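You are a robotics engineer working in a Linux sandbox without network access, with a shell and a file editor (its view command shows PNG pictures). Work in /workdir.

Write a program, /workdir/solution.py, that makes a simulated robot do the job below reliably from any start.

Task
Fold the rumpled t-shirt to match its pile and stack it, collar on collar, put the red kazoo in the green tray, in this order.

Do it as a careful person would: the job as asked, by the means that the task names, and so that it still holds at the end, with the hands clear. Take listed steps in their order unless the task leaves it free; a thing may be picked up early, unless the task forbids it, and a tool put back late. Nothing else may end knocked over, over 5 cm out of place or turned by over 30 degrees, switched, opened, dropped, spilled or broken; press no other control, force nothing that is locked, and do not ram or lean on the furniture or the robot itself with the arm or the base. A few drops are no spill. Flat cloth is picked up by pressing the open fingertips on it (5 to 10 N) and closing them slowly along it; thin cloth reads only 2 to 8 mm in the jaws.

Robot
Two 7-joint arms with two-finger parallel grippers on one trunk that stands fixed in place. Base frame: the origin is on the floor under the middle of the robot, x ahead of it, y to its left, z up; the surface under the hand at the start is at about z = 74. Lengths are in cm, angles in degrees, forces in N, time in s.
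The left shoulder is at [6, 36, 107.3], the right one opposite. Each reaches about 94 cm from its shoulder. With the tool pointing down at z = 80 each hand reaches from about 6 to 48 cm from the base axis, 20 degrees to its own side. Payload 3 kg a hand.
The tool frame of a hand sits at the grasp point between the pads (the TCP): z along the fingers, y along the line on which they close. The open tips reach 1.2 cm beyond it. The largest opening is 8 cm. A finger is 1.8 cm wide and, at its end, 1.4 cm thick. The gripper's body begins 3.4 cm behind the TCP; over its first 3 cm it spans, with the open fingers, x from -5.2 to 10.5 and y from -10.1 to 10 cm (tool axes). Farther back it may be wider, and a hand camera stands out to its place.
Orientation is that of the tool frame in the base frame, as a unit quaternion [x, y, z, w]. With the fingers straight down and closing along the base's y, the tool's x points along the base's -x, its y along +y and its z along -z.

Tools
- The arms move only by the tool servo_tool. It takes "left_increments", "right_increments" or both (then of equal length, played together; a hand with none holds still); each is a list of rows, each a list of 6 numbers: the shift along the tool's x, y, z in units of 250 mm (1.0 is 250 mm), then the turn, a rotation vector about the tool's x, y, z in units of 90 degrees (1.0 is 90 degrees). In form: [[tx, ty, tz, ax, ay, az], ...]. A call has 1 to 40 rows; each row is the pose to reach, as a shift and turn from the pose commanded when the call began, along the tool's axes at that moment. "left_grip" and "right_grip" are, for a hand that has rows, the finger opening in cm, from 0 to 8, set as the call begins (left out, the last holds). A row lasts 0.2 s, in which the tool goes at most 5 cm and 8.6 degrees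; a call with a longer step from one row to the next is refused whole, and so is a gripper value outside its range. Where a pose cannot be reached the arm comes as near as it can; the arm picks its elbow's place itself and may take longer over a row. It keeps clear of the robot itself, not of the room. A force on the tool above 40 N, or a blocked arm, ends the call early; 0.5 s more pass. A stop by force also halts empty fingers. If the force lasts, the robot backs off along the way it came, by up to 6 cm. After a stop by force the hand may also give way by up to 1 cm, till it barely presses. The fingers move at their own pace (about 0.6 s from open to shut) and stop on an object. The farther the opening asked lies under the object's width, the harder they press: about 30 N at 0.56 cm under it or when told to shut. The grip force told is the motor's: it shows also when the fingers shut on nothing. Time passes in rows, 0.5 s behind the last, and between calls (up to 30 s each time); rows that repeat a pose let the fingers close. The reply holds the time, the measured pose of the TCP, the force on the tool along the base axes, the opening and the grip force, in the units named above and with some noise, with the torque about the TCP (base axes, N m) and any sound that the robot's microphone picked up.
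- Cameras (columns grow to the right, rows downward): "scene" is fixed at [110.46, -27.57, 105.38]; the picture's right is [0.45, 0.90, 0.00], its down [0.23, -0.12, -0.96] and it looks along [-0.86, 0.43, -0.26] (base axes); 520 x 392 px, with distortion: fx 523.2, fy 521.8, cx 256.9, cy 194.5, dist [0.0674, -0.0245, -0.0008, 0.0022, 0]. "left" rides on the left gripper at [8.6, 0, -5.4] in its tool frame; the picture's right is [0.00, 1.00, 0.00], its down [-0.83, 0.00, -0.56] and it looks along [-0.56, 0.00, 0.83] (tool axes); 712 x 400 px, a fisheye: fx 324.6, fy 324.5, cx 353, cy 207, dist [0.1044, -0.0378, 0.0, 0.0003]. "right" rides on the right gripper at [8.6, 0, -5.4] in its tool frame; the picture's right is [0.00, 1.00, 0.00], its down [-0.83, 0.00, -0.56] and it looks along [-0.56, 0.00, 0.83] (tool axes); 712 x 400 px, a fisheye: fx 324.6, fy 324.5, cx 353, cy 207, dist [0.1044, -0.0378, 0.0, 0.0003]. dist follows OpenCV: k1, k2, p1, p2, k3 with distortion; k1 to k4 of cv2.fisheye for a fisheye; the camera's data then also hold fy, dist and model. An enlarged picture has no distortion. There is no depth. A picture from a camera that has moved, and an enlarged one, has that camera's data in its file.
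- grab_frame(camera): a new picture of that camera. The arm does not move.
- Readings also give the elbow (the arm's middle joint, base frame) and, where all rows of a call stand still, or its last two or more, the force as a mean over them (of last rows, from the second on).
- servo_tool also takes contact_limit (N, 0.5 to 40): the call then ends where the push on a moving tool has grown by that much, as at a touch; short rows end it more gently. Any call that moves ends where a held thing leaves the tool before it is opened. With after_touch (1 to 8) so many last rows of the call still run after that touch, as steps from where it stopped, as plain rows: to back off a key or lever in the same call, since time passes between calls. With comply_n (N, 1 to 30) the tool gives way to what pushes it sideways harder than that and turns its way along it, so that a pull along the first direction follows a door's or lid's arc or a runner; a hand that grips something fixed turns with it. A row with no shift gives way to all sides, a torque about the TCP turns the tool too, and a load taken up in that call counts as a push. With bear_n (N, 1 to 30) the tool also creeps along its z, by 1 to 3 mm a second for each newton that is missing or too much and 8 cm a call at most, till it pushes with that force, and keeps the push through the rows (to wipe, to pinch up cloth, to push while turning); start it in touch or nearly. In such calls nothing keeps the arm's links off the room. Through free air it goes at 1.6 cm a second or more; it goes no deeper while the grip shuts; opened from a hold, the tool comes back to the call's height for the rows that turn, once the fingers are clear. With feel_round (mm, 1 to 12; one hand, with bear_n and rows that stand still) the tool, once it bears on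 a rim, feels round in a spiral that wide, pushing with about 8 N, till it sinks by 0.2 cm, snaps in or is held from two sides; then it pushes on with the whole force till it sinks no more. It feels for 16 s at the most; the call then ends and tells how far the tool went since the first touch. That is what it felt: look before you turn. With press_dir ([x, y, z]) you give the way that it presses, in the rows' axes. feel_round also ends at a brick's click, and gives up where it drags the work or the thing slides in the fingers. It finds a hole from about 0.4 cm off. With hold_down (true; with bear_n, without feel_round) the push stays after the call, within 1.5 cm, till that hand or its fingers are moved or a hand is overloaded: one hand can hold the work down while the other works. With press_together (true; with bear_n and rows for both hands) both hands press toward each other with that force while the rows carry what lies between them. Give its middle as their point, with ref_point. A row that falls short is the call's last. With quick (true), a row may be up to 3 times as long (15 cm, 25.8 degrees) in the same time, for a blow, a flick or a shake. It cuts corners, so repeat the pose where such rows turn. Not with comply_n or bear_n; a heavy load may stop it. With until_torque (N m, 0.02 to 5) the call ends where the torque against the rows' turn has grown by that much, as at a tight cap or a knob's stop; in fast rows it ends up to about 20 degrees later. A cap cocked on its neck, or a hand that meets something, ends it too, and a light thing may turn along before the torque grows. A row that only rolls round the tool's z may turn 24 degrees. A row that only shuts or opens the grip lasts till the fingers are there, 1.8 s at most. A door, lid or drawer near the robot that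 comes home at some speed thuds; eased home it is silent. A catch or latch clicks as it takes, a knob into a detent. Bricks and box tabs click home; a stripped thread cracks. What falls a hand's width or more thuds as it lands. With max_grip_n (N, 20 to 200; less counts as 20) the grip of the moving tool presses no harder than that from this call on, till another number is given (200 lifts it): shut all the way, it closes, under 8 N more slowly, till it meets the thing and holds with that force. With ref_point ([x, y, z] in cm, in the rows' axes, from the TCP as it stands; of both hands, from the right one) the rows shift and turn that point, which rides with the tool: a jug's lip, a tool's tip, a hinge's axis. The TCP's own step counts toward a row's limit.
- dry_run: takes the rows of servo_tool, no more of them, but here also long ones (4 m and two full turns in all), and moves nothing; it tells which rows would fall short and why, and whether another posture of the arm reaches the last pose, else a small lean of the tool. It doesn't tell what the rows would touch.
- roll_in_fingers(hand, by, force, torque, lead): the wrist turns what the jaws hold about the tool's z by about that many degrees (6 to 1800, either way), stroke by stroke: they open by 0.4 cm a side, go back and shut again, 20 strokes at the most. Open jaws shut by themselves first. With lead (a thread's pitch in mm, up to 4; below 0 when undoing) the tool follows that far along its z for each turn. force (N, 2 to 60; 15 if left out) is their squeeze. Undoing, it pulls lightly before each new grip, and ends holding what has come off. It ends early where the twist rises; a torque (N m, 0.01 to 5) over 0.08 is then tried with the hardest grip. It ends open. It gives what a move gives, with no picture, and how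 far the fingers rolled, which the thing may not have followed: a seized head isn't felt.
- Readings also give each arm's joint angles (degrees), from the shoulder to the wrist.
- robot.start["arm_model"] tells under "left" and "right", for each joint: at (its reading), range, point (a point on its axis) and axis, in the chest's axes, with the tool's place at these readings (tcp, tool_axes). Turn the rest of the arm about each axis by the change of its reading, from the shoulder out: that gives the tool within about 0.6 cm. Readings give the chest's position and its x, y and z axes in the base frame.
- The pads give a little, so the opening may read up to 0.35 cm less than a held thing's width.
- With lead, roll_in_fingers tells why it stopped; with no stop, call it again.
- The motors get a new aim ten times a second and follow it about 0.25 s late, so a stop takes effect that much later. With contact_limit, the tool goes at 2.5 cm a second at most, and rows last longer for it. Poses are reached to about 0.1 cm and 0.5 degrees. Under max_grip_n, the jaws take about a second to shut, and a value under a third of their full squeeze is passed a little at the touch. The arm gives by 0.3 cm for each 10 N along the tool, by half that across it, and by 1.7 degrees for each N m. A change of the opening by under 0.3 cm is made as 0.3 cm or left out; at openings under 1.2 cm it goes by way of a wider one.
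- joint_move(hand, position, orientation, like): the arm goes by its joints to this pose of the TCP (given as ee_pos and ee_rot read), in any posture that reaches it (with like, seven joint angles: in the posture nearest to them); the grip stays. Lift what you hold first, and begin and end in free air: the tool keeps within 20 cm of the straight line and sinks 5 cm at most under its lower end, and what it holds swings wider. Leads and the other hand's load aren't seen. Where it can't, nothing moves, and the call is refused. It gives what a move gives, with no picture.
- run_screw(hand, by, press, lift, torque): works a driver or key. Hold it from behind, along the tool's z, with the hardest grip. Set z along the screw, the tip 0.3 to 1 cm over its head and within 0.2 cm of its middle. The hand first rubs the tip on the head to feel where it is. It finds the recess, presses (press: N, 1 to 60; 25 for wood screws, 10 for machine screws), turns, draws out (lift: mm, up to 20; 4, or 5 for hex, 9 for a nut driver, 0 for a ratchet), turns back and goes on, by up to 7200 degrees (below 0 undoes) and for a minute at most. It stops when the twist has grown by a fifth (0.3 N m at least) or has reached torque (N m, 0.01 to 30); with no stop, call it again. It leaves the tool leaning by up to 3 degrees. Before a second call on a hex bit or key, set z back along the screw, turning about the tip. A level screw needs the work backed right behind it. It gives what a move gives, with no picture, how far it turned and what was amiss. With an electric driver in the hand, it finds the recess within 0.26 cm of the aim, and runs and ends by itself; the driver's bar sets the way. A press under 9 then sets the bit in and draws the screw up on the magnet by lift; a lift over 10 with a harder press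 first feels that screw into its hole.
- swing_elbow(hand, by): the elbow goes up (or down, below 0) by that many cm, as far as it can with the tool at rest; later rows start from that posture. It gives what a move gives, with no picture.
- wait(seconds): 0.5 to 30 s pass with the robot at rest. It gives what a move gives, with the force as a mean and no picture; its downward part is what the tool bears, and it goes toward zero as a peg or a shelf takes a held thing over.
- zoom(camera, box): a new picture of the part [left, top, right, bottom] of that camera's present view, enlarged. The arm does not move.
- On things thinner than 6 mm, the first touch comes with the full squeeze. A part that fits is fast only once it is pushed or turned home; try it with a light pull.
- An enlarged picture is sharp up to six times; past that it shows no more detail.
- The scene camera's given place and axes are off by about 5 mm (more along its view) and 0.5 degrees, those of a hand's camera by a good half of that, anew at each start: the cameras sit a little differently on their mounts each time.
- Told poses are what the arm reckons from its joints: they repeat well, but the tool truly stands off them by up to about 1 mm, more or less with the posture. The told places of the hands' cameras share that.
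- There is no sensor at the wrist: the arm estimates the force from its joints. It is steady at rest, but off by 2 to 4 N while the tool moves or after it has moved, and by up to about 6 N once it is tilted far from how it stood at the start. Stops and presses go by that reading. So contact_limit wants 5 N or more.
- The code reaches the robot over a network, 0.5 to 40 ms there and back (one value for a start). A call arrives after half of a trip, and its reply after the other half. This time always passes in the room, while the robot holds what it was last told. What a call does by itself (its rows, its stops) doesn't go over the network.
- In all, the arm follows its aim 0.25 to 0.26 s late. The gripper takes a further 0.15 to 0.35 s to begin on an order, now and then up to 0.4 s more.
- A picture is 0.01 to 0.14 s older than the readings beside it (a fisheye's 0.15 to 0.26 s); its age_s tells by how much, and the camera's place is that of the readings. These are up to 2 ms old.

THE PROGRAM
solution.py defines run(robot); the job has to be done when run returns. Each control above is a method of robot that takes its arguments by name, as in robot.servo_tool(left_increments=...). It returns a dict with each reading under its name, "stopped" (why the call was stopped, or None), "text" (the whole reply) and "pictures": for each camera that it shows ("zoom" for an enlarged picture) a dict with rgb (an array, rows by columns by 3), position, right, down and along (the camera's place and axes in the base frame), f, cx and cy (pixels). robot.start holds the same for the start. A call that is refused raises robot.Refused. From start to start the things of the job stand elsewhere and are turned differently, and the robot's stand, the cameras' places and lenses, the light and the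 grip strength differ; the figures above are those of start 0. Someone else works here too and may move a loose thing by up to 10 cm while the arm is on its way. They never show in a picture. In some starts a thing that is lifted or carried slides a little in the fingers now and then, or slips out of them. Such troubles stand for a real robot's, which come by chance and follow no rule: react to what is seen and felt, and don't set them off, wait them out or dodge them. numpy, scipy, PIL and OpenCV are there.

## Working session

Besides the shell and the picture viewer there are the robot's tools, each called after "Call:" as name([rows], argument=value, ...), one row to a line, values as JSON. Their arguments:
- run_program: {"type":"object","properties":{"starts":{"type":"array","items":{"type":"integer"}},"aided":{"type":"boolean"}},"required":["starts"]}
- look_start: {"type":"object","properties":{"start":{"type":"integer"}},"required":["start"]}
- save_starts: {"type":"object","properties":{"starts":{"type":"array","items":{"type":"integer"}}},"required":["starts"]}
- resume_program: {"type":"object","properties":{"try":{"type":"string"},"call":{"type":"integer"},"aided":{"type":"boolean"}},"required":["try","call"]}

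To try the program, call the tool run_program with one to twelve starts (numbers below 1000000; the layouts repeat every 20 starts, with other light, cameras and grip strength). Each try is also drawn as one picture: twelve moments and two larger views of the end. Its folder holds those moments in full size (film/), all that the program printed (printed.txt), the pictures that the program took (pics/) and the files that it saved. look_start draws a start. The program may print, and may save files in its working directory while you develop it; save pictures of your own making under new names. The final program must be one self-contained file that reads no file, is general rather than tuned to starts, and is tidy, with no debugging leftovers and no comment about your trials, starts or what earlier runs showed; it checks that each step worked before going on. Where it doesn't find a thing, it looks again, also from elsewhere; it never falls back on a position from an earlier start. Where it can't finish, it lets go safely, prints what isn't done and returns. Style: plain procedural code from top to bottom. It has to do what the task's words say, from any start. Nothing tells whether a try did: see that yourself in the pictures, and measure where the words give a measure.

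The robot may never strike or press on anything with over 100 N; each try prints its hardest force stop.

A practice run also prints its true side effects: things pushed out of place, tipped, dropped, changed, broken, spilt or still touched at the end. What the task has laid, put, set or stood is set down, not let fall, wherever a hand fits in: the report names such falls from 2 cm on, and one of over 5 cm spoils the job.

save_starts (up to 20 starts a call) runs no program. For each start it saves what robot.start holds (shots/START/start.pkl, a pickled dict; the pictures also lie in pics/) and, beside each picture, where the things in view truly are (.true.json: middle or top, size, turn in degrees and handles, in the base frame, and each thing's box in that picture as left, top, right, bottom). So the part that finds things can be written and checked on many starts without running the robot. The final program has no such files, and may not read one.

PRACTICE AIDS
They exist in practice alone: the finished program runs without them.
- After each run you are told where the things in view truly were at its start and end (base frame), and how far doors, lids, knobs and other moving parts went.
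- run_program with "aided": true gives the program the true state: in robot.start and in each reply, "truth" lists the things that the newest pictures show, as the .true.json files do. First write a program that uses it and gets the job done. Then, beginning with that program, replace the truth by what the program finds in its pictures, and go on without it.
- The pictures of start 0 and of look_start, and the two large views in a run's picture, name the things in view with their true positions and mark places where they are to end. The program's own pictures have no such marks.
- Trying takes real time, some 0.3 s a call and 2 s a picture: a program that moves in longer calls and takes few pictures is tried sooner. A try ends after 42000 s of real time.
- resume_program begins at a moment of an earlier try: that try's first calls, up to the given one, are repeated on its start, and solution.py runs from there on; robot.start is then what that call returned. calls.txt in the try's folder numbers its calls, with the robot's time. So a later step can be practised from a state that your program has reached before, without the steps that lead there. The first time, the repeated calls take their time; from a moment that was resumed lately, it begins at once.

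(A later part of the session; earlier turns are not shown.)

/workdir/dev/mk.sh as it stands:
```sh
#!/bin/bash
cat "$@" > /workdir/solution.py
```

```bash
cd /workdir; wc -l src/*; cat src/mk.sh; cat src/a_base.py
```

```text
  307 src/a_base.py
  124 src/b_table.py
  174 src/c_shirt.py
  360 src/d_cloth.py
  192 src/d_fold.py
  140 src/d_stack.py
   94 src/e_kazoo.py
   29 src/f_run.py
   44 src/hook.py
    4 src/mk.sh
    2 src/mkx.sh
   33 src/probe.py
  113 src/x0.py
  115 src/x1.py
   50 src/x2.py
    9 src/xr.py
 1790 total
#!/bin/bash
# mk.sh dev : with the log hook; mk.sh : the final file
cd /workdir/src; F="a_base.py b_table.py c_shirt.py d_cloth.py d_fold.py d_stack.py e_kazoo.py f_run.py"
if [ "$1" = dev ]; then cat $F $2 hook.py > ../solution.py; else cat $F | grep -v -E '^\s*note\(|# dev$' > ../solution.py; fi
"""Fold the rumpled t-shirt, stack it on its pile, then put the red kazoo in the green tray.

Lengths are in cm and angles in degrees, in the base frame. A hand's pose is
[x, y, z, yaw, lean_x, lean_y]: with yaw 0 the fingers close along y, and the lean
is the level direction in which they point, as long as their angle from the vertical.
"""
from contextlib import suppress
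from itertools import islice, product

import cv2
import numpy as np
from scipy.interpolate import interp1d
from scipy.ndimage import gaussian_filter1d
from scipy.spatial import cKDTree
from scipy.spatial.transform import Rotation

TABLE = 74.0
HANDS = ("left", "right")
SIDE = {"left": 1, "right": -1}
SHOULDER = {"left": np.array([6, 36, 107.3]), "right": np.array([6, -36, 107.3])}
DOWN = Rotation.from_quat([0, 1, 0, 0])
NEAREST, REACH = 23.0, 68.0  # from the shoulder to the wrist

# Maps of the table have x down the rows and y along the columns.
CELL = 0.2
CORNER = np.array([12.0, -104.0])
GRID = np.stack(np.meshgrid(np.arange(450), np.arange(820), indexing="ij"), -1) * CELL + CORNER

now = {}  # the robot, its last reply, the poses it was sent to and what is known of the table


class Failed(Exception):
    """A step cannot be finished."""


# ---------------------------------------------------------------- geometry

def unit(angle):
    return np.array([np.cos(np.radians(angle)), np.sin(np.radians(angle))])


def heading(vector):
    return np.degrees(np.arctan2(vector[1], vector[0]))


def wrap(angle, period=360):
    return (angle + period / 2) % period - period / 2


def length(vector):
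    return np.linalg.norm(vector, axis=-1)


def across(vector):
    return np.array([-vector[1], vector[0]])


def turned(points, angle):
    return np.asarray(points, float) @ np.array([unit(angle), across(unit(angle))])


def frame(pose):
    lean = Rotation.from_rotvec([pose[5], -pose[4], 0], degrees=True)
    return lean * Rotation.from_euler("z", pose[3], degrees=True) * DOWN


def rectangle(middle, angle, long, wide):
    return middle + turned(np.array([[1, 1], [1, -1], [-1, -1], [-1, 1]]) * [long / 2, wide / 2], angle)


def lattice(first, last, wide):
    """Points at most 5 cm apart over a band that runs along x."""
    return np.array(list(product(np.linspace(first, last, int((last - first) / 5) + 2),
                                 np.linspace(-wide / 2, wide / 2, int(wide / 5) + 2))))


def mirrored(point, origin, normal):
    return point - 2 * ((point - origin) @ normal) * normal


def wrist_distance(hand, pose, shifts=np.zeros(2)):
    """How far the wrist is from the shoulder in this pose, or with the pose shifted over the table."""
    angle = np.radians(length(pose[4:]))
    fingers = np.append(np.radians(pose[4:]) * np.sinc(angle / np.pi), -np.cos(angle))
    arm = pose[:3] + shifts @ np.eye(2, 3) - 20.7 * fingers - SHOULDER[hand]
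    along = arm @ fingers
    return np.hypot(along, np.sqrt(np.maximum(length(arm) ** 2 - along ** 2, 0)) - 8.8)


def in_reach(hand, pose, farthest=REACH):
    """The pose, leaning away from the shoulder or toward it as much as it takes to get there."""
    pose = np.array(pose, float)
    outward = unit(heading(pose[:3] - SHOULDER[hand]))
    while wrist_distance(hand, pose) > farthest and pose[4:] @ outward < 45:
        pose[4:] += outward
    while wrist_distance(hand, pose) < NEAREST and pose[4:] @ outward > -45:
        pose[4:] -= outward
    return pose


def pose_at(hand, place, z, yaw, lean=(0, 0)):
    return in_reach(hand, [*place, z, yaw, *lean])


def middle_yaw(hand, place):
    """The yaw in the middle of the wrist's range, which goes 164 degrees either way."""
    return heading(place - SHOULDER[hand][:2]) - 45 * SIDE[hand]


def easy_yaw(hand, place, yaw, period=180):
    """Of the yaws that close the fingers alike, the one nearest to the middle of the wrist's range."""
    return middle_yaw(hand, place) + wrap(yaw - middle_yaw(hand, place), period)


# ---------------------------------------------------------------- moving

def measured(hand, near_yaw):
    rotation = Rotation.from_quat(now["reply"][hand + "_ee_rot"])
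    fingers = rotation.apply([0, 0, 1])
    lean = unit(heading(fingers)) * np.degrees(np.arccos(np.clip(-fingers[2], -1, 1)))
    spin = frame([0, 0, 0, near_yaw, *lean]).inv() * rotation
    yaw = near_yaw - spin.as_rotvec(degrees=True)[2]
    return np.concatenate([now["reply"][hand + "_ee_pos"], [yaw], lean])


def gap(hand):
    return now["reply"][hand + "_finger_gap"]


def increments(paths):
    """The rows for the robot that take each hand from where it is through its poses."""
    orders = {}
    for hand, poses in paths.items():
        back = frame(now[hand]).inv()
        orders[hand + "_increments"] = [
            [*back.apply(pose[:3] - now[hand][:3]) / 25, *(back * frame(pose)).as_rotvec(degrees=True) / 90]
            for pose in poses]
    return orders


def reachable(paths):
    return "short" not in now["robot"].dry_run(**increments(paths))["text"]


def rows_along(paths, steps):
    """The hands' poses, row by row, on the straight ways between their way points."""
    rows = [np.array([now[hand] for hand in paths])]
    for goals, step in zip(zip(*paths.values()), steps):
        line = np.linspace(rows[-1], goals, 13)
        line[1:] = [[in_reach(hand, pose, REACH + 2) for hand, pose in zip(paths, poses)] for poses in line[1:]]
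        legs = np.diff(line, axis=0)
        effort = np.maximum(length(legs[..., :3]) / step, length(legs[..., 3:]) / (20 if step > 5 else 7.6))
        total = np.append(0, np.cumsum(effort.max(1) + 1e-6))
        count = max(1, int(np.ceil(total[-1] - 0.01)))
        rows += list(interp1d(total, line, axis=0)(np.linspace(0, total[-1], count + 1)[1:]))
    return np.array(rows[1:])


def move(paths, steps, grip=None, pressing=False, **options):
    """Take each hand through its way points, at so many cm a row; tell whether they got there."""
    steps = np.broadcast_to(steps, len(next(iter(paths.values()))))
    rows = rows_along(paths, steps)
    if max(steps) > 5:
        options["quick"] = True
    if grip is not None:
        options.update({hand + "_grip": grip for hand in paths})
    while len(rows):
        part = rows[:40]
        now["reply"] = now["robot"].servo_tool(**increments(dict(zip(paths, part.swapaxes(0, 1)))), **options)
        errors = np.array([[measured(hand, pose[3]) - pose for hand, pose in zip(paths, row)] for row in part])
        misses = np.maximum(length(errors[..., :3]), length(errors[..., 3:]) / 3.5)
        last = np.flatnonzero(misses.max(1) <= max(misses.max(1).min(), 1.5))[-1]
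        for hand, pose, error, miss in zip(paths, part[last], errors[last], misses[last]):
            exact = last == len(part) - 1 and not now["reply"]["stopped"] and miss < (1.0 if pressing else 0.35)
            now[hand] = pose if exact else pose + error
        if now["reply"]["stopped"] or misses[last].max() > 1.5:
            return False
        rows = rows_along({hand: rows[last + 1:, index] for index, hand in enumerate(paths)},
                          [9 if max(steps) > 5 else 4.9] * len(rows))
    return True


def raised(hand, by):
    return now[hand] + [0, 0, by, 0, 0, 0]


def rest_pose(hand):
    return pose_at(hand, [40, 38 * SIDE[hand]], 108, -30 * SIDE[hand])


def travel(goals, grip=8):
    """Take empty hands up and over to their goals, by their joints where the straight way is barred."""
    if move({hand: [raised(hand, max(0, TABLE + 16 - now[hand][2]))] + [goal] * 3 for hand, goal in goals.items()},
            9, grip=grip):
        return
    for hand, goal in goals.items():
        up = raised(hand, max(0, TABLE + 20 - now[hand][2]))
        if not move({hand: [up] + [goal] * 3}, 9) and now[hand][2] > TABLE + 12:
            with suppress(now["robot"].Refused):
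                now["reply"] = now["robot"].joint_move(
                    hand=hand, position=goal[:3].tolist(), orientation=frame(goal).as_quat().tolist(),
                    like=list(now["robot"].start[hand + "_joint angles"]))
                now[hand] = measured(hand, goal[3])


# ---------------------------------------------------------------- seeing

def project(picture, points):
    offset = np.asarray(points, np.float32) - np.float32(picture["position"])
    x, y, z = (offset @ np.float32(picture[axis]) for axis in ("right", "down", "along"))
    if picture.get("model") == "fisheye":
        radius = np.hypot(x, y) + 1e-6
        angle = np.arctan2(radius, z)
        scale = angle * np.polyval([*picture["dist"][::-1], 1], angle ** 2) / radius
        scale = np.where(angle < 1.2, scale, 1e4)
    else:
        scale = 1 / np.maximum(z, 1e-3)
    return np.stack([picture["f"] * x * scale + picture["cx"],
                     picture.get("fy", picture["f"]) * y * scale + picture["cy"]], -1).astype(np.float32)


def from_above(picture, z, grid=GRID):
    """The picture as a map of the level plane at z, with the grey table's colour as 1."""
    pixels = picture["rgb"][::4, ::4].reshape(-1, 3).astype(np.float32)
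    grey = pixels[(pixels.min(1) > 0.62 * pixels.max(1)) & (pixels.max(1) > 45)]
    white = np.median(grey, 0) if len(grey) else np.float32([110] * 3)
    image = cv2.GaussianBlur(picture["rgb"].astype(np.float32), (0, 0), 0.6) / white
    spots = project(picture, np.dstack([grid, np.full(grid.shape[:2], z)]))
    return cv2.remap(image, spots, None, cv2.INTER_LINEAR)


def coloured(image, name):
    red, green, blue = np.moveaxis(image, -1, 0)
    warm = (green - blue) / np.maximum(red - blue, 1e-3)  # 0 is red, 1 is yellow
    if name == "orange":
        return (red > 0.2) & (warm > 0.26) & (green < 0.69 * red) & (blue < 0.42 * red)
    if name == "red":
        return (red > 0.3) & (abs(warm) < 0.24) & (np.maximum(green, blue) < 0.68 * red)
    if name == "green":
        return (green > 0.15) & (np.maximum(red, blue) < 0.8 * green)
    if name == "blue":
        return (blue > 0.25) & (np.maximum(red, green) < 0.76 * blue)
    return (image.min(-1) > 0.75 * image.max(-1)) & (image.min(-1) > 0.4)


def grown(mask, by):
    """The mask widened by so many cm, or narrowed if that is negative."""
    if by < 0:
        return ~grown(~mask, -by)
    return cv2.distanceTransform((~mask).astype(np.uint8), cv2.DIST_L2, 5) * CELL <= by


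def patches(mask, least):
    """The mask's patches of at least so many square cm, largest first and with their holes filled."""
    contours = cv2.findContours(mask.astype(np.uint8), cv2.RETR_EXTERNAL, cv2.CHAIN_APPROX_NONE)[0]
    contours = [contour for contour in contours if cv2.contourArea(contour) * CELL ** 2 >= least]
    contours.sort(key=cv2.contourArea, reverse=True)
    return [cv2.drawContours(np.zeros(mask.shape, np.uint8), [contour], -1, 1, -1) > 0 for contour in contours]


def polygon(points):
    cells = np.round((np.asarray(points) - CORNER)[:, ::-1] / CELL).astype(np.int32)
    return cv2.fillPoly(np.zeros(GRID.shape[:2], np.uint8), [cells], 1) > 0


def hull(points):
    return cv2.convexHull(np.float32(points))[:, 0]


def at(image, points):
    cells = np.round((np.asarray(points) - CORNER) / CELL).astype(int)
    cells = np.clip(cells, 0, np.array(image.shape[:2]) - 1)
    return image[cells[..., 0], cells[..., 1]]


def box(mask):
    """Middle, length, width and long direction of the smallest rectangle round a patch."""
    middle, (first, second), angle = cv2.minAreaRect(np.float32(GRID[mask]))
    return np.array(middle), max(first, second), min(first, second), angle + 90 * (second > first)


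def view_pose(hand, place, height, yaw=0, lean=28):
    """Where the hand holds its camera so high over a place, or as little aslant as its reach allows."""
    for slant in range(0, 41, 2):
        pose = np.concatenate([[0, 0, 0, yaw], (slant - lean) * unit(yaw)])
        up, back = height * unit(slant)
        pose[:3] = np.append(place - back * unit(yaw), TABLE + up) - frame(pose).apply([8.6, 0, -5.4])
        if wrist_distance(hand, pose) < REACH:
            break
    return pose


def snap(hand, region=None):
    """A picture from this hand's camera, enlarged to the given points if there are any."""
    if region is None:
        return now["robot"].grab_frame(camera=hand)["pictures"][hand]
    pose, lens = now[hand], now["robot"].start["pictures"][hand]
    axes = frame(pose).apply([[8.6, 0, -5.4], [0, 1, 0], [-0.83, 0, -0.56], [-0.56, 0, 0.83]])
    camera = dict(lens, position=pose[:3] + axes[0], right=axes[1], down=axes[2], along=axes[3])
    spots = project(camera, np.column_stack([region, np.full(len(region), TABLE)]))
    limits = np.clip([spots.min(0), spots.max(0)], 0, lens["rgb"].shape[1::-1])
    return now["robot"].zoom(camera=hand, box=[int(value) for value in limits.ravel()])["pictures"]["zoom"]


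def look(hand, place, height, yaw=0):
    travel({hand: view_pose(hand, place, height, yaw)})
    return snap(hand)
```

```bash
cd /workdir; cat src/b_table.py; cat src/c_shirt.py
```

```text
# ---------------------------------------------------------------- the table

def table_top(picture, image):
    """The rectangle round the grey top, leaving out the part of the picture that shows the fingers."""
    spots = (project(picture, np.dstack([GRID, np.full(GRID.shape[:2], TABLE)]))
             - [picture["cx"], picture["cy"]]) / picture["f"]
    fingers = (spots[..., 1] > 0.22) & (abs(spots[..., 0]) > 0.27)
    grey = patches(grown(coloured(image, "grey") & ~fingers, -1.0), 500)
    if not grey:
        return np.zeros_like(fingers)
    return grown(polygon(cv2.boxPoints(cv2.minAreaRect(np.float32(GRID[grey[0]])))), 0.6)


def things_of(image, colour):
    """The patches that may be the green tray or a kazoo, joined across small gaps such as a kazoo's cap."""
    mask = coloured(image, colour) & grown(now["table"], -1.0)
    for shirt in patches(grown(coloured(image, "orange") & now["table"], 0.4), 60):
        mask &= ~grown(shirt, 0.4)
    solid = grown(grown(mask, -0.25), 0.45) & mask
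    found = patches(grown(grown(solid, 2.5), -2.45) | solid, 40 if colour == "green" else 6)
    return [patch for patch in found if colour == "green" or 6 < box(patch)[1] < 16 and box(patch)[2] < 6]


def squareness(mask):
    _, long, wide, _ = box(mask)
    return mask.sum() * CELL ** 2 / (long * wide)


def white_label(picture, z, region):
    """Where the white middle of the print lies on the plane at z, or None."""
    image = from_above(picture, z)
    dark = grown(grown((image[..., 0] < 0.6 * np.median(image[region, 0])) & region, 0.4), -0.4)
    for disc in patches(dark, 14):
        label = grown(disc, -1.2) & (image[..., 2] > 0.55)
        if label.sum() * CELL ** 2 > 0.8:
            return GRID[label].mean(0)
    return None


def read_print(picture, z, region):
    """The print's middle and the direction from its lettering up to the collar, or None."""
    label = white_label(picture, z, region)
    if label is None:
        return None
    text = np.array([[x, y] for x in np.arange(-6.7, -4.6, 0.25) for y in np.arange(-4.5, 4.6, 0.25)])
    angles = np.arange(-180, 180)
    shade = from_above(picture, z, label + np.array([turned(text, angle) for angle in angles]))[..., 0].mean(1)
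    return label, angles[gaussian_filter1d(shade, 4, mode="wrap").argmin()]


def survey():
    """Find the table, the pile, the rumpled shirt and the things to keep clear of."""
    for place in ([47, -15], [54, -34], [47, 4], [60, -20]):
        travel({"left": rest_pose("left"), "right": view_pose("right", place, 62, lean=22)})
        picture = snap("right")
        image = from_above(picture, TABLE)
        now["table"] = table_top(picture, image)
        shirts = sorted(patches(coloured(image, "orange") & now["table"], 150), key=squareness)
        things = [things_of(image, colour) for colour in ("green", "red", "blue")]
        if len(shirts) >= 2 and things[0] and things[1]:
            now["things"] = grown(np.any(sum(things, []), 0), 0.3)
            return picture, shirts
    raise Failed("the shirt, its pile, the kazoo and the tray were not all found")


def pile_height(first, second, region):
    """The height at which two pictures agree on the place of the top shirt's print, or None."""
    spots = [white_label(picture, TABLE, region) for picture in (first, second)]
    if spots[0] is None or spots[1] is None:
        return None
    slopes = [(spot - picture["position"][:2]) / (picture["position"][2] - TABLE)
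              for spot, picture in zip(spots, (first, second))]
    change = slopes[0] - slopes[1]
    return TABLE + (spots[0] - spots[1]) @ change / (change @ change)


def note_room():
    """Map how far each place lies from the pile, from the pile or any other thing, and inside the table's edge."""
    for name, free in (("off pile", ~now["board"]), ("room", ~(now["board"] | now["things"])), ("inside", now["table"])):
        ins, outs = (cv2.distanceTransform(side.astype(np.uint8), cv2.DIST_L2, 5) for side in (free, ~free))
        now[name] = (ins - outs) * CELL


def note_things(picture):
    """Keep clear of the tray and the kazoos also where they have been moved to."""
    image = from_above(picture, TABLE + 1)
    for colour in ("green", "red", "blue"):
        for patch in things_of(image, colour)[:1]:
            if (patch & ~grown(now["things"], 1.5)).sum() * CELL ** 2 > 4:
                now["things"] |= patch
                note("  MOVED", colour, GRID[patch].mean(0))
                note_room()


def read_pile(picture, top, near):
    """Note the top shirt's place, size and collar direction; tell whether it was seen."""
    mask = coloured(from_above(picture, top - 1), "orange") & now["table"]
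    found = [patch for patch in patches(grown(grown(mask, -2), 2.1) & mask, 250) if squareness(patch) > 0.85]
    if not found:
        return False
    patch = min(found, key=lambda patch: length(GRID[patch].mean(0) - near))
    middle, long, wide, angle = box(patch)
    printed = read_print(picture, top, patch)
    if printed is None or length(middle - near) > 14:
        return False
    angle = printed[1] + wrap(angle - printed[1], 90)
    now["pile"] = {"middle": middle, "angle": angle, "long": long, "wide": wide, "top": top, "label": printed[0]}
    now["board"] = polygon(rectangle(middle, angle, long + 3, wide + 3))
    note_room()
    return True


def find_pile(overview, shirts):
    """Measure the pile, which is the squarest of the orange patches unless a closer look shows otherwise."""
    for shift, height, index in (([0, 0], 38, -1), ([0, 12], 44, -1), ([0, 0], 38, 0), ([-3, -4], 34, -1)):
        near = GRID[shirts[index]].mean(0)
        picture = look("right", near + shift, height)
        top = pile_height(overview, picture, grown(shirts[index], 3))
        if top is not None and TABLE + 3 < top < TABLE + 12 and read_pile(picture, top, near):
            now["shirt"] = GRID[shirts[-1 - index]].mean(0)
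            return
    raise Failed("the pile could not be measured")


# ---------------------------------------------------------------- the shirt in a picture

# Half of the flat shirt: across from its middle, and up from its hem.
HEM, CUFF, COLLAR, PRINT = np.array([[14.6, 0], [24.3, 30.2], [0, 41.5], [0, 29.7]])
EDGE = [[0, 0], HEM, [14.8, 23.8], [18.6, 22.4], CUFF, [13.7, 37.6], [6.3, 41.5], [3.5, 40.6], [0, 40.3]]
SEAMS = [[[0, 1.1], [14, 1.1]], [[17.9, 23.2], [23.2, 30.5]],
         [[14.6, 24.2], [12.6, 27.5], [11.9, 31.5], [12.4, 35], [13.4, 37.2]],
         [[6, 40.3], [3.3, 39], [0, 38.6]]]
STRIP = np.array([[7.5, 38.6], [-7.5, 38.6], [7.5, -1], [-7.5, -1]])  # the half fold's pinches and their goals
OUTLINE = np.vstack([EDGE, np.array(EDGE)[-2:0:-1] * [-1, 1]])


def samples(lines):
    """Points 1.5 cm apart along lines on both halves of the shirt, and the normals there."""
    points, normals = [], []
    for line in lines:
        for start, end in zip(np.array(line[:-1], float), np.array(line[1:], float)):
            count = max(1, round(length(end - start) / 1.5))
            points += [start + (end - start) * (k + 0.5) / count for k in range(count)]
            normals += [-across(end - start) / length(end - start)] * count
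    return [np.vstack([half, np.array(half) * [-1, 1]]) for half in (points, normals)]


def contour_of(mask):
    """The points round a patch and the outward normals there."""
    contour = max(cv2.findContours(mask.astype(np.uint8), cv2.RETR_EXTERNAL, cv2.CHAIN_APPROX_NONE)[0], key=len)
    points = contour[:, 0, ::-1] * CELL + CORNER
    tangents = gaussian_filter1d(points, 4, axis=0, order=1, mode="wrap")
    normals = tangents[:, ::-1] * [1, -1] / np.maximum(length(tangents), 1e-6)[:, None]
    if (normals * (points - points.mean(0))).sum() < 0:
        normals = -normals
    return points, normals


def dark_lines(picture, mask, z):
    """Points on the thin dark lines of stitching and creases, and the normals there."""
    low, high = GRID[mask].min(0), GRID[mask].max(0)
    grid = np.stack(np.meshgrid(*(np.arange(a, b, 0.1) for a, b in zip(low, high)), indexing="ij"), -1)
    image = from_above(picture, z, grid)
    shade = cv2.GaussianBlur(np.log(image[..., 0] + 0.05), (0, 0), 1.1)
    xx, xy, yy = (cv2.Sobel(shade, -1, columns, 2 - columns) for columns in range(3))
    ridge = (xx + yy) / 2 + np.hypot((xx - yy) / 2, xy)
    cloth = at(grown(mask, -0.5), grid) & (cv2.blur(image[..., 0], (9, 9)) > 0.68 * np.median(image[at(mask, grid), 0]))
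    lines = cloth & (ridge > max(0.05, 3.2 * np.percentile(ridge[cloth], 70)))
    angles = np.arctan2(2 * xy[lines], (xx - yy)[lines])[::2] / 2
    if len(angles) == 0:
        return CORNER[None], np.eye(2)[:1]
    return grid[lines][::2], np.column_stack([np.cos(angles), np.sin(angles)])


def placed(fit, points):
    """Points of the flat shirt, where a fit puts them on the table."""
    return np.asarray(points, float) @ fit[:2] + fit[2]


def doubled(normals):
    """Normals with their angles doubled, so that opposite ones become equal."""
    return np.column_stack([normals[:, 0] ** 2 - normals[:, 1] ** 2, 2 * normals[:, 0] * normals[:, 1]])


def rough_fits(mask, features, label):
    """The few places and turns at which the flat shirt's edges and seams meet the most of what is seen."""
    middle = GRID[mask].mean(0)
    cells = np.stack(np.meshgrid(*[np.arange(-56, 57)] * 2, indexing="ij"), -1) + middle
    near = []
    for (points, normals), period in zip(features, (360, 180)):
        maps = []
        for angle in range(0, 360, 15):
            chosen = points[abs(wrap(heading(normals.T) - angle, period)) < 20]
            empty = np.ones(cells.shape[:2], np.uint8)
            empty[tuple(np.clip(np.round(chosen - middle).astype(int) + 56, 0, 112).T)] = 0
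            maps.append(np.exp(-np.minimum(cv2.distanceTransform(empty, cv2.DIST_L2, 3), 9) ** 2 / 3.5))
        near.append(maps)
    covered = at(mask, cells).astype(np.float32)
    printed = np.zeros_like(covered) if label is None else np.exp(-length(cells - label) ** 2 / 12)
    body = np.array([[u, v] for u in range(-12, 13, 6) for v in range(3, 40, 6)])
    found = []
    for angle in range(0, 360, 6):
        terms = [(covered, point, 0.5) for point in body] + [(printed, PRINT, 20)]
        for maps, (points, normals), weight in zip(near, PATTERN, (1.0, 0.7)):
            bins = np.round((heading(normals.T) + angle) / 15).astype(int) % 24
            terms += [(maps[index], point, weight) for index, point in zip(bins, points)]
        offsets = np.round(turned([term[1] - [0, 22] for term in terms], angle)).astype(int) + 31
        score = sum(weight * image[i:i + 51, j:j + 51] for (image, _, weight), (i, j) in zip(terms, offsets))
        shift = np.array(np.unravel_index(score.argmax(), score.shape)) - 25
        found.append((score.max(), angle, middle + shift - turned([0, 22], angle)))
    fits = []
    for _, angle, origin in sorted(found, key=lambda item: -item[0]):
        if all(abs(wrap(angle - heading(fit[0]))) > 15 for fit in fits) and len(fits) < 4:
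            fits.append(np.vstack([turned(np.eye(2), angle), origin]))
    return fits


def refined(fit, features, pattern):
    """The fit drawn onto the nearest like edges and seams, with a little stretch; and how well each point meets."""
    trees = [cKDTree(np.column_stack([points, 4 * kind(normals)]))
             for (points, normals), kind in zip(features, (np.asarray, lambda n: doubled(n) / 2))]
    for reach in (2.5, 2.5, 2, 2, 1.5, 1.5, 1.2, 1.2):
        rows, goals, meets = [], [], []
        for tree, (points, normals), kind in zip(trees, pattern, (np.asarray, lambda n: doubled(n) / 2)):
            normals = normals @ fit[:2]
            distance, index = tree.query(np.column_stack([placed(fit, points), 4 * kind(normals)]))
            meets.append(np.exp(-(distance / reach) ** 2 / 2))
            weighted = normals * np.sqrt(meets[-1])[:, None]
            rows.append(np.column_stack([points[:, :1] * weighted, points[:, 1:] * weighted, weighted]))
            goals.append((tree.data[index, :2] * weighted).sum(1))
        rigid = turned(np.eye(2), heading(fit[0] - across(fit[1]))).ravel()
        rows += [25 * np.eye(6)[:4], 0.1 * np.eye(6)[4:]]
        goals += [25 * rigid, 0.1 * fit[2]]
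        fit = np.linalg.lstsq(np.vstack(rows), np.concatenate(goals), rcond=None)[0].reshape(3, 2)
    return fit, meets


PATTERN = [samples([EDGE]), samples(SEAMS)]


def read_shirt(picture, mask):
    """Fit the flat shirt to what is seen of it, and tell whether its front is up."""
    z = TABLE + 0.4
    features = [contour_of(mask), dark_lines(picture, mask, z)]
    label = white_label(picture, z, mask)
    best = None
    for fit in rough_fits(mask, features, label):
        fit, meets = refined(fit, features, PATTERN)
        flat = polygon(placed(fit, OUTLINE))
        overlap = (flat & mask).sum() / (flat | mask).sum()
        score = meets[0].sum() + 0.7 * meets[1].sum() + 30 * overlap
        if label is not None:
            score += 20 * np.exp(-length(placed(fit, PRINT) - label) ** 2 / 12)
        if best is None or score > best["score"]:
            best = {"fit": fit, "score": score, "overlap": overlap, "meets": meets}
    image = from_above(picture, z)
    chest = mask & (length(GRID - placed(best["fit"], PRINT - [0, 1.5])) < 7)
    ink = grown(grown(chest & (image[..., 0] < 0.55 * np.median(image[mask, 0])), -0.25), 0.25)
    return dict(best, mask=mask, features=features, front=ink.sum() * CELL ** 2 > 6)


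def shirt_mask(picture, near):
    """The orange patch near a place, apart from what the pile covers in this picture."""
    pile, eye = now["pile"], picture["position"]
    foot = rectangle(pile["middle"], pile["angle"], pile["long"] + 2, pile["wide"] + 2)
    top = eye[:2] + (foot - eye[:2]) * (eye[2] - TABLE) / (eye[2] - pile["top"])
    mask = coloured(from_above(picture, TABLE + 0.4), "orange") & grown(now["table"], 3)
    mask = grown(grown(mask & ~polygon(hull(np.vstack([foot, top]))), -0.3), 0.3)
    found = patches(grown(grown(mask, 0.5), -0.5) | mask, 25)
    if not found:
        return None
    return max(found, key=lambda patch: patch.sum() / (1 + (length(GRID[patch].mean(0) - near) / 20) ** 2))


def see_shirt(size=31, height=62):
    """Look down on the whole shirt with the right hand, with the left one out of the way."""
    best = None
    elsewhere = [[48, -15], [56, -40], [48, 10], [68, -15]]
    for _ in range(5):
        near = np.array(now["shirt"], float)
        travel({"left": rest_pose("left"), "right": view_pose("right", near, height, lean=22)})
        picture = snap("right", rectangle(near, 0, 2 * size, 2 * size))
        mask = shirt_mask(picture, near)
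        if mask is None:
            now["shirt"], size, height = (elsewhere or [near]).pop(0), 40, 62
            continue
        best = picture, mask
        low, high = GRID[mask].min(0), GRID[mask].max(0)
        now["shirt"] = (low + high) / 2
        if (abs(np.array([low, high]) - near) < [min(size, 0.47 * height) - 1, size - 1]).all() or size > 33:
            break
        size, height = max(size + 2, 31), 62
    if best is None:
        raise Failed("the shirt was not found")
    note_things(best[0])
    return best
```

```bash
cd /workdir; cat src/d_cloth.py
```

```text
# ---------------------------------------------------------------- handling cloth

ORIGINS = GRID[50:380:7, 200:640:7].reshape(-1, 2)  # the places tried for laying cloth

# The underside of the gripper's body and of its camera, in the tool's frame.
BODY = np.array([[x, y, -3.4] for x in (-2.6, 0, 2.6) for y in np.linspace(-10.5, 10.5, 11)]
                + [[x, y, -3.6] for x in (7, 9, 10.8) for y in (-2.2, 0, 2.2)])


def clearance(pose, on_pile):
    """How far the gripper's body stays over the table and what stands on it."""
    points = pose[:3] + frame(pose).apply(BODY)
    floor = TABLE + 2.7 * at(now["things"], points[:, :2])
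    if not on_pile:
        floor = np.where(at(now["board"], points[:, :2]), now["pile"]["top"], floor)
    return (points[:, 2] - floor).min()


def pinch_poses(hand, place, yaw, turn=0, z=TABLE + 1.3, freedom=90):
    """Poses for a pinch with both fingertips level, best first; the wrist can go on by the turn."""
    middle = middle_yaw(hand, place)
    found = []
    for offset in [angle for angle in (0, 15, -15, 30, -30, 50, -50, 70, -70, 90) if abs(angle) <= freedom]:
        for flip in (0, 180):
            spin = middle + wrap(yaw + offset + flip - middle)
            strain = max(abs(spin - middle), abs(spin + turn - middle))
            for lean in (0, 10, -10, 20, -20, 30, -30):
                pose = np.concatenate([place, [z + 0.004 * abs(lean), spin], lean * unit(spin)])
                if strain < 150 and NEAREST < wrist_distance(hand, pose) < REACH + 1.5:
                    found.append((abs(offset) + 0.7 * abs(lean) + 0.1 * strain + 0.4 * max(strain - 110, 0), pose))
    found.sort(key=lambda item: item[0])
    return list(islice((pose for _, pose in found if clearance(pose, z > TABLE + 4) > 0.4), 3))


def approach(hand, pose):
    above = pose_at(hand, pose[:2], pose[2] + 13, pose[3], pose[4:])
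    return [above] + [pose + [0, 0, height, 0, 0, 0] for height in (3.2, 1.0, 0)]


def choose(options, then=None):
    """The best pinch pose for each hand with which the arms get there, and on along a given way."""
    for poses in sorted(product(*(enumerate(poses) for poses in options.values())),
                        key=lambda pairs: sum(rank for rank, _ in pairs))[:6]:
        poses = dict(zip(options, (pose for _, pose in poses)))
        onward = then(poses) if then else {hand: [] for hand in poses}
        if reachable({hand: approach(hand, pose)[::3] + onward[hand] for hand, pose in poses.items()}):
            return poses
    return None


def holding(hand):
    return 0.1 < gap(hand) < 2.5


def pinch(poses, width=4.0):
    """Press the open fingertips on the cloth, close them and lift a little; tell whether all hold."""
    paths = {hand: approach(hand, pose) for hand, pose in poses.items()}
    arrived = move({hand: path + path[-1:] for hand, path in paths.items()}, [9, 4.8, 2.2, 0.5, 1],
                   grip=width, pressing=True)
    if not arrived and any(now[hand][2] > pose[2] + 4 for hand, pose in poses.items()):
        return False
    if arrived:
        force = {hand: now["reply"][hand + "_ft_force"][2] for hand in poses}
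        if not all(4 < value < 16 for value in force.values()):
            move({hand: [raised(hand, np.clip((value - 8) * 0.03, -0.2, 0.6))] for hand, value in force.items()},
                 1, pressing=True)
    move({hand: [now[hand], raised(hand, 0.5), raised(hand, 1.5)] for hand in poses}, [1, 0.5, 1], grip=0)
    return all(holding(hand) for hand in poses)


def let_go(strokes, width=3.0):
    """Open, stroke the pinched tuft flat and rise."""
    move({hand: [now[hand]] + [now[hand] + [*stroke, height, 0, 0, 0] for height in (0, 5)]
          for hand, stroke in strokes.items()}, [1, 2, 2.5], grip=width)


def put_down():
    """Lay down whatever the hands still hold, clear of the other things, and let go."""
    held = [hand for hand in HANDS if holding(hand)]
    high = [hand for hand in held if now[hand][2] > TABLE + 10]
    if len(high) == 1:
        hand, other = high[0], HANDS[high[0] == "left"]
        move({other: [raised(other, max(0, TABLE + 20 - now[other][2])), rest_pose(other)]}, 8, grip=4)
        _, origin, angle = best_place([0], lambda angle: lying_cost(everywhere(lattice(-18, 18, 20), angle))
                                      + strain([(hand, [-16, 0]), (hand, [16, 0])], angle))
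        yaw = easy_yaw(hand, origin, now[hand][3], 360)
        move({hand: [pose_at(hand, origin + [16, 0], TABLE + 48, yaw), pose_at(hand, origin - [16, 0], TABLE + 4, yaw)]}, 4.8)
        now["shirt"] = origin
    elif high:
        move({hand: [pose_at(hand, now[hand][:2], max(TABLE + 4, floor_at(now[hand][:2]) + 4), now[hand][3])]
              for hand in high}, 4.8)
    if held:
        let_go({hand: [0, 0] for hand in held}, 5)


def floor_at(place):
    return now["pile"]["top"] if at(grown(now["board"], 10), place) else TABLE


def everywhere(points, angle):
    return ORIGINS[:, None] + turned(np.reshape(points, (-1, 2)), angle)


def crowding(spots, margin, name="room"):
    """A cost for each origin that grows where its spots come nearer to an obstacle than the margin."""
    room = at(now[name], spots).min(1)
    return np.maximum(margin - room, 0) ** 2 + 40 * np.maximum(-room, 0)


def lying_cost(spots):
    return 2 * crowding(spots, 4.5) + 1.5 * np.maximum(2.5 - at(now["inside"], spots).min(1), 0) ** 2


def strain(stops, angle):
    """A cost for each origin that grows where the hands' stops lie too far from their shoulders, or too near."""
    distances = np.hstack([length(everywhere(point, angle) - SHOULDER[hand][:2]) for hand, point in stops])
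    return (0.5 * np.maximum(distances - 75, 0) ** 2 + 5 * np.maximum(distances - 81, 0) ** 2
            + np.maximum(30 - distances, 0) ** 2 + 0.0005 * (distances - 52) ** 2).sum(1)


def best_place(angles, cost):
    """The least of a cost over all origins and these angles, and the origin and angle that have it."""
    costs = np.array([cost(angle) + 0.002 * (angle - np.mean(angles)) ** 2 for angle in angles])
    turn, index = np.unravel_index(costs.argmin(), costs.shape)
    return costs.min(), ORIGINS[index], angles[turn]


def tip_near(edge, place, outward, within=7):
    """The most outstanding point of an outline near a place, or None."""
    close = edge[length(edge - place) < within]
    if len(close) == 0:
        return None
    return close[np.argmax((close - place) @ outward - 0.3 * length(close - place))]


def inset(mask, tip, by):
    """The point so far from a tip toward the cloth behind it."""
    cloth = GRID[mask]
    return tip + by * unit(heading(cloth[length(cloth - tip) < 4].mean(0) - tip))


def workable(mask):
    """The part of the shirt on which the fingers can come down."""
    free = mask & (now["room"] > 2.5) & (now["inside"] > 0.8)
    return (patches(free, 10) or [mask])[0]


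def corners_of(shirt, side):
    """The hem corner and the cuff's tip of one side: where to pinch each, and how far it lies from its place."""
    mask = workable(shirt["mask"])
    edge = contour_of(mask)[0]
    found = []
    for corner, outward in ((HEM, [0.7, -0.7]), (CUFF, [1, 0.1])):
        place = placed(shirt["fit"], corner * [side, 1])
        tip = tip_near(edge, place, np.multiply(outward, [side, 1]) @ shirt["fit"][:2], 11)
        found.append((None, 99) if tip is None else (inset(mask, tip, 2.1), length(tip - place)))
    return found


# ---------------------------------------------------------------- spreading the shirt

def pair_poses(middle, angle, half, z, yaws):
    return {hand: pose_at(hand, middle + turned([0, SIDE[hand] * half], angle), z, yaws[hand] + angle)
            for hand in HANDS}


def pair_of(places):
    """Middle, turn from the y axis and half length of the line between the hands' places."""
    line = places["left"][:2] - places["right"][:2]
    return (places["left"][:2] + places["right"][:2]) / 2, wrap(heading(line) - 90), length(line) / 2


def plan_lay(cloth, stops, half, side, strip=None):
    """Plan to lay cloth given across and along the line between the hands, trailing to one side of that line."""
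    depth, flip = cloth[:, 0].max(), np.array([side, 1])
    stops = [(hand, [0, SIDE[hand] * half]) for hand in HANDS] + [(hand, point * flip) for hand, point in stops]
    starts = [(hand, [side * (depth + 6), SIDE[hand] * half]) for hand in HANDS]

    def cost(angle):
        later = 0 if strip is None else np.minimum(half_fold_cost(turned(strip * flip, angle)), 12)
        return (lying_cost(everywhere(cloth * flip, angle)) + strain(stops, angle) + later
                + 0.6 * crowding(everywhere((cloth + [6, 0]) * flip, angle), 3) + 0.05 * strain(starts, angle))

    least, middle, angle = best_place(range(-40, 41, 8), cost)
    note("  lay cost %.1f" % least, middle.round(), angle, side)
    return {"cost": least, "middle": middle, "angle": angle, "side": side, "depth": depth, "half": half,
            "centre": middle + turned([side * depth / 2, 0], angle)}


def lay_out(plan, longest):
    """Lift the shirt by both hands till it hangs free, stretch it gently and draw it out flat on the table."""
    middle, angle, half = pair_of(now)
    yaws = {hand: now[hand][3] - angle for hand in HANDS}
    trail = plan["side"] * unit(plan["angle"])
    top = TABLE + plan["depth"] + 6
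    run = plan["depth"] + 14
    while run > 20:
        poses = pair_poses(plan["middle"] + run * trail, plan["angle"], longest / 2, top, yaws)
        if all(length(pose[4:]) < 32 and length(pose[:2] - SHOULDER[hand][:2]) > 26 and pose[0] > 24
               for hand, pose in poses.items()):
            break
        run -= 1
    start = plan["middle"] + run * trail
    half = min(half, longest / 2 - 3) - 0.5
    way = [pair_poses(middle + (start - middle) * part, angle + (plan["angle"] - angle) * turn, half, z, yaws)
           for part, turn, z in ((0, 0, TABLE + 9), (0.3, 0.5, top - 16), (0.7, 1, top), (1, 1, top))]
    if not move({hand: [poses[hand] for poses in way] for hand in HANDS}, [3, 6, 6, 4]):
        return False
    taut = pair_poses(start, plan["angle"], longest / 2, top, yaws)
    move({hand: [pose] for hand, pose in taut.items()}, 0.5, contact_limit=5)
    if not all(holding(hand) for hand in HANDS):
        return False
    half = pair_of(now)[2] - 1.3
    last = min(half, plan["half"] + 1)
    way = [pair_poses(plan["middle"] + back * trail, plan["angle"], span, z, yaws)
           for back, span, z in ((run, half, top - 1), (7, half, TABLE + 7.5), (0, last, TABLE + 2.8))]
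    now["shirt"] = plan["centre"]
    if not move({hand: [poses[hand] for poses in way] for hand in HANDS}, [1, 4.8, 3]):
        return False
    let_go({hand: -3 * trail for hand in HANDS}, 3.5)
    return True


def loose_tip(shirt, spent):
    """Where to pinch a tip of the shirt that is sharp, far out and has stitching near it."""
    mask = workable(shirt["mask"])
    cloth = GRID[mask]
    tips = hull(cloth)
    lines, body = cKDTree(shirt["features"][1][0]), cKDTree(cloth)
    sharp = 1 - body.query_ball_point(tips, 4, return_length=True) * CELL ** 2 / 25
    score = 2 * sharp + length(tips - cloth.mean(0)) / 20 - 0.25 * np.minimum(lines.query(tips)[0], 4)
    for side in (1, -1):
        score += 0.7 * np.exp(-length(tips - placed(shirt["fit"], HEM * [side, 1])) ** 2 / 10)
    for place in spent:
        score -= 2 * np.exp(-length(tips - place) ** 2 / 50)
    for tip in tips[np.argsort(-score)]:
        place = inset(mask, tip, 1.9)
        yield place, heading(place - tip) - 90


def hang_and_spread(shirt, spent):
    """Hang the shirt from one tip, take the point that hangs lowest as well, and lay it out between the two."""
    for place, yaw in islice(loose_tip(shirt, spent), 0, 12, 2):
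        poses = choose({"right": pinch_poses("right", place, yaw)})
        if poses:
            break
    else:
        return False
    spent.append(place)
    if not pinch(poses):
        return False
    spent.clear()
    stops = [("left", [-20, 0]), ("left", [-4, 0]), ("right", [21, 0])]
    line = np.vstack([lattice(-18, 9, 14), [[-23, 0], [15, 0], [21, 0]]])
    _, middle, angle = best_place(range(-60, -19, 8),
                                  lambda angle: lying_cost(everywhere(line, angle)) + strain(stops, angle))
    along = unit(angle)
    yaw = easy_yaw("right", middle, angle)
    turn = yaw - now["right"][3]
    start = middle - 23 * along
    way = [raised("right", 6), pose_at("right", (place + middle) / 2, TABLE + 30, yaw - turn / 2),
           pose_at("right", start + 4 * along, TABLE + 54, yaw), pose_at("right", start, TABLE + 54, yaw),
           pose_at("right", start, TABLE + 51, yaw), pose_at("right", middle + 21 * along, TABLE + 8, yaw)]
    now["shirt"] = middle
    if not move({"right": way}, [3, 8, 8, 2, 1.5, 4.8]) or not holding("right"):
        return False
    view = view_pose("left", middle - 17 * along + [0, 4], 38, -30, lean=22)
    move({"left": [view] * 3}, 9, grip=8)
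    mask = shirt_mask(snap("left"), middle - 10 * along)
    if mask is None:
        return False
    mask = workable(mask)
    edge = contour_of(mask)[0]
    place = inset(mask, edge[np.argmax(length(edge - now["right"][:2]) * ((edge - now["right"][:2]) @ along < 0))], 2.1)
    _, angle, half = pair_of({"left": place, "right": now["right"]})
    poses = choose({"left": pinch_poses("left", place, angle + 90, -angle)})
    if not poses or not pinch(poses):
        return False
    half = min(half + 3, 21)
    cloth = np.array([[x, k * (half + 3 - 0.4 * x)] for x in range(0, 31, 6) for k in np.linspace(-1, 1, 7)])
    plan = min((plan_lay(cloth, [(hand, [22, 0]) for hand in HANDS], half, side) for side in (1, -1)),
               key=lambda plan: plan["cost"])
    laid = lay_out(plan, 52)
    spent.append(now["right"][:2])
    return laid


def plan_by_side(shirt, side):
    """Plan to take the shirt by one side's hem corner and cuff and lay it on its front; None if they don't show."""
    (hem, hem_miss), (cuff, cuff_miss) = corners_of(shirt, side)
    if hem_miss > 7 or cuff_miss > 10:
        return None
    sleeve_hand = "left" if (cuff - hem) @ unit(heading(hem + cuff - [12, 0]) / 2 + 90) > 0 else "right"
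    hem_hand = HANDS[sleeve_hand == "left"]
    places = {sleeve_hand: cuff, hem_hand: hem}
    middle, angle, _ = pair_of(places)
    held = np.array([HEM + [-1.5, 1.5], CUFF - [2.1, 0.2]])
    along = unit(heading(held[1] - held[0]))
    points = OUTLINE, PATTERN[0][0][::3], lattice(5, 35, 19)[:, ::-1]
    cloth, others, strip = ((part - held.mean(0)) @ np.array([across(along), along * SIDE[sleeve_hand]]).T
                            for part in (np.vstack(points), held * [-1, 1], STRIP))
    stops, half = list(zip((hem_hand, sleeve_hand), others)), length(held[1] - held[0]) / 2
    trailing = np.sign((placed(shirt["fit"], [0, 20]) - middle) @ unit(angle)) * (-1 if shirt["front"] else 1)
    plan = plan_lay(cloth, stops, half, trailing, strip)
    if plan["cost"] > 100:  # No room this way round: lay it on its back, to be turned over by the other side.
        plan = dict(plan_lay(cloth, stops, half, -trailing), cost=100)
    return dict(plan, places=places, turn=plan["angle"] - angle, rank=hem_miss + 0.6 * cuff_miss + 0.05 * plan["cost"])


def spread_by_side(plans):
    for plan in sorted(plans, key=lambda plan: plan["rank"]):
        yaw = pair_of(plan["places"])[1] + 90
        poses = choose({hand: pinch_poses(hand, place, yaw, plan["turn"]) for hand, place in plan["places"].items()})
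        if poses:
            return pinch(poses) and lay_out(plan, 38)
    return False


def side_pinches(shirt, side):
    """For each hand the poses in which it can pinch one side's hem corner or cuff to fold them in."""
    (hem, _), (cuff, _) = corners_of(shirt, side)
    if hem is None or cuff is None:
        return {hand: [] for hand in HANDS}
    outward = side * shirt["fit"][0]
    places = sorted([hem + 0.5 * outward, cuff], key=lambda place: -place[1])
    return {hand: pinch_poses(hand, place, heading(outward) + 90, freedom=50) for hand, place in zip(HANDS, places)}


def flat_enough(shirt):
    """Whether the shirt lies open on its front, with all four corners out and in reach."""
    misses = [miss for side in (1, -1) for _, miss in corners_of(shirt, side)]
    edge = shirt["features"][0][0]
    flat = polygon(placed(shirt["fit"], OUTLINE))
    middle = polygon(placed(shirt["fit"], [[-10, 1.5], [10, 1.5], [10, 38], [-10, 38]]))
    note("  flat?", np.round(misses, 1), "overlap %.2f" % shirt["overlap"], "front", shirt["front"], "score %.0f" % shirt["score"], "missing %.0f" % ((middle & ~shirt["mask"]).sum() * CELL ** 2), "out", (~at(grown(flat, 3), edge)).sum())
    return (not shirt["front"] and shirt["overlap"] > 0.88 and max(misses) < 4.5
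            and (middle & ~shirt["mask"]).sum() * CELL ** 2 < 6 and at(grown(flat, 3), edge).all()
            and all(poses for side in (1, -1) for poses in side_pinches(shirt, side).values()))


def spread(passes):
    """Work on the shirt until it lies flat on its front, for as long as there are passes left."""
    spent, vain, before = [], 0, 0
    while not flat_enough(shirt := read_shirt(*see_shirt())):
        if next(passes, None) is None:
            raise Failed("the shirt could not be spread flat")
        vain = vain + 1 if shirt["overlap"] < before + 0.03 else 0
        before = shirt["overlap"]
        known = shirt["score"] > 58 and shirt["overlap"] > 0.42 and vain < 3
        plans = [plan for side in (1, -1) if known and (plan := plan_by_side(shirt, side))]
        if plans:
            done = spread_by_side(plans)
        else:
            done, vain, before = hang_and_spread(shirt, spent), 0, 0
        if not done:
            vain += bool(plans)
            put_down()
    return shirt
```

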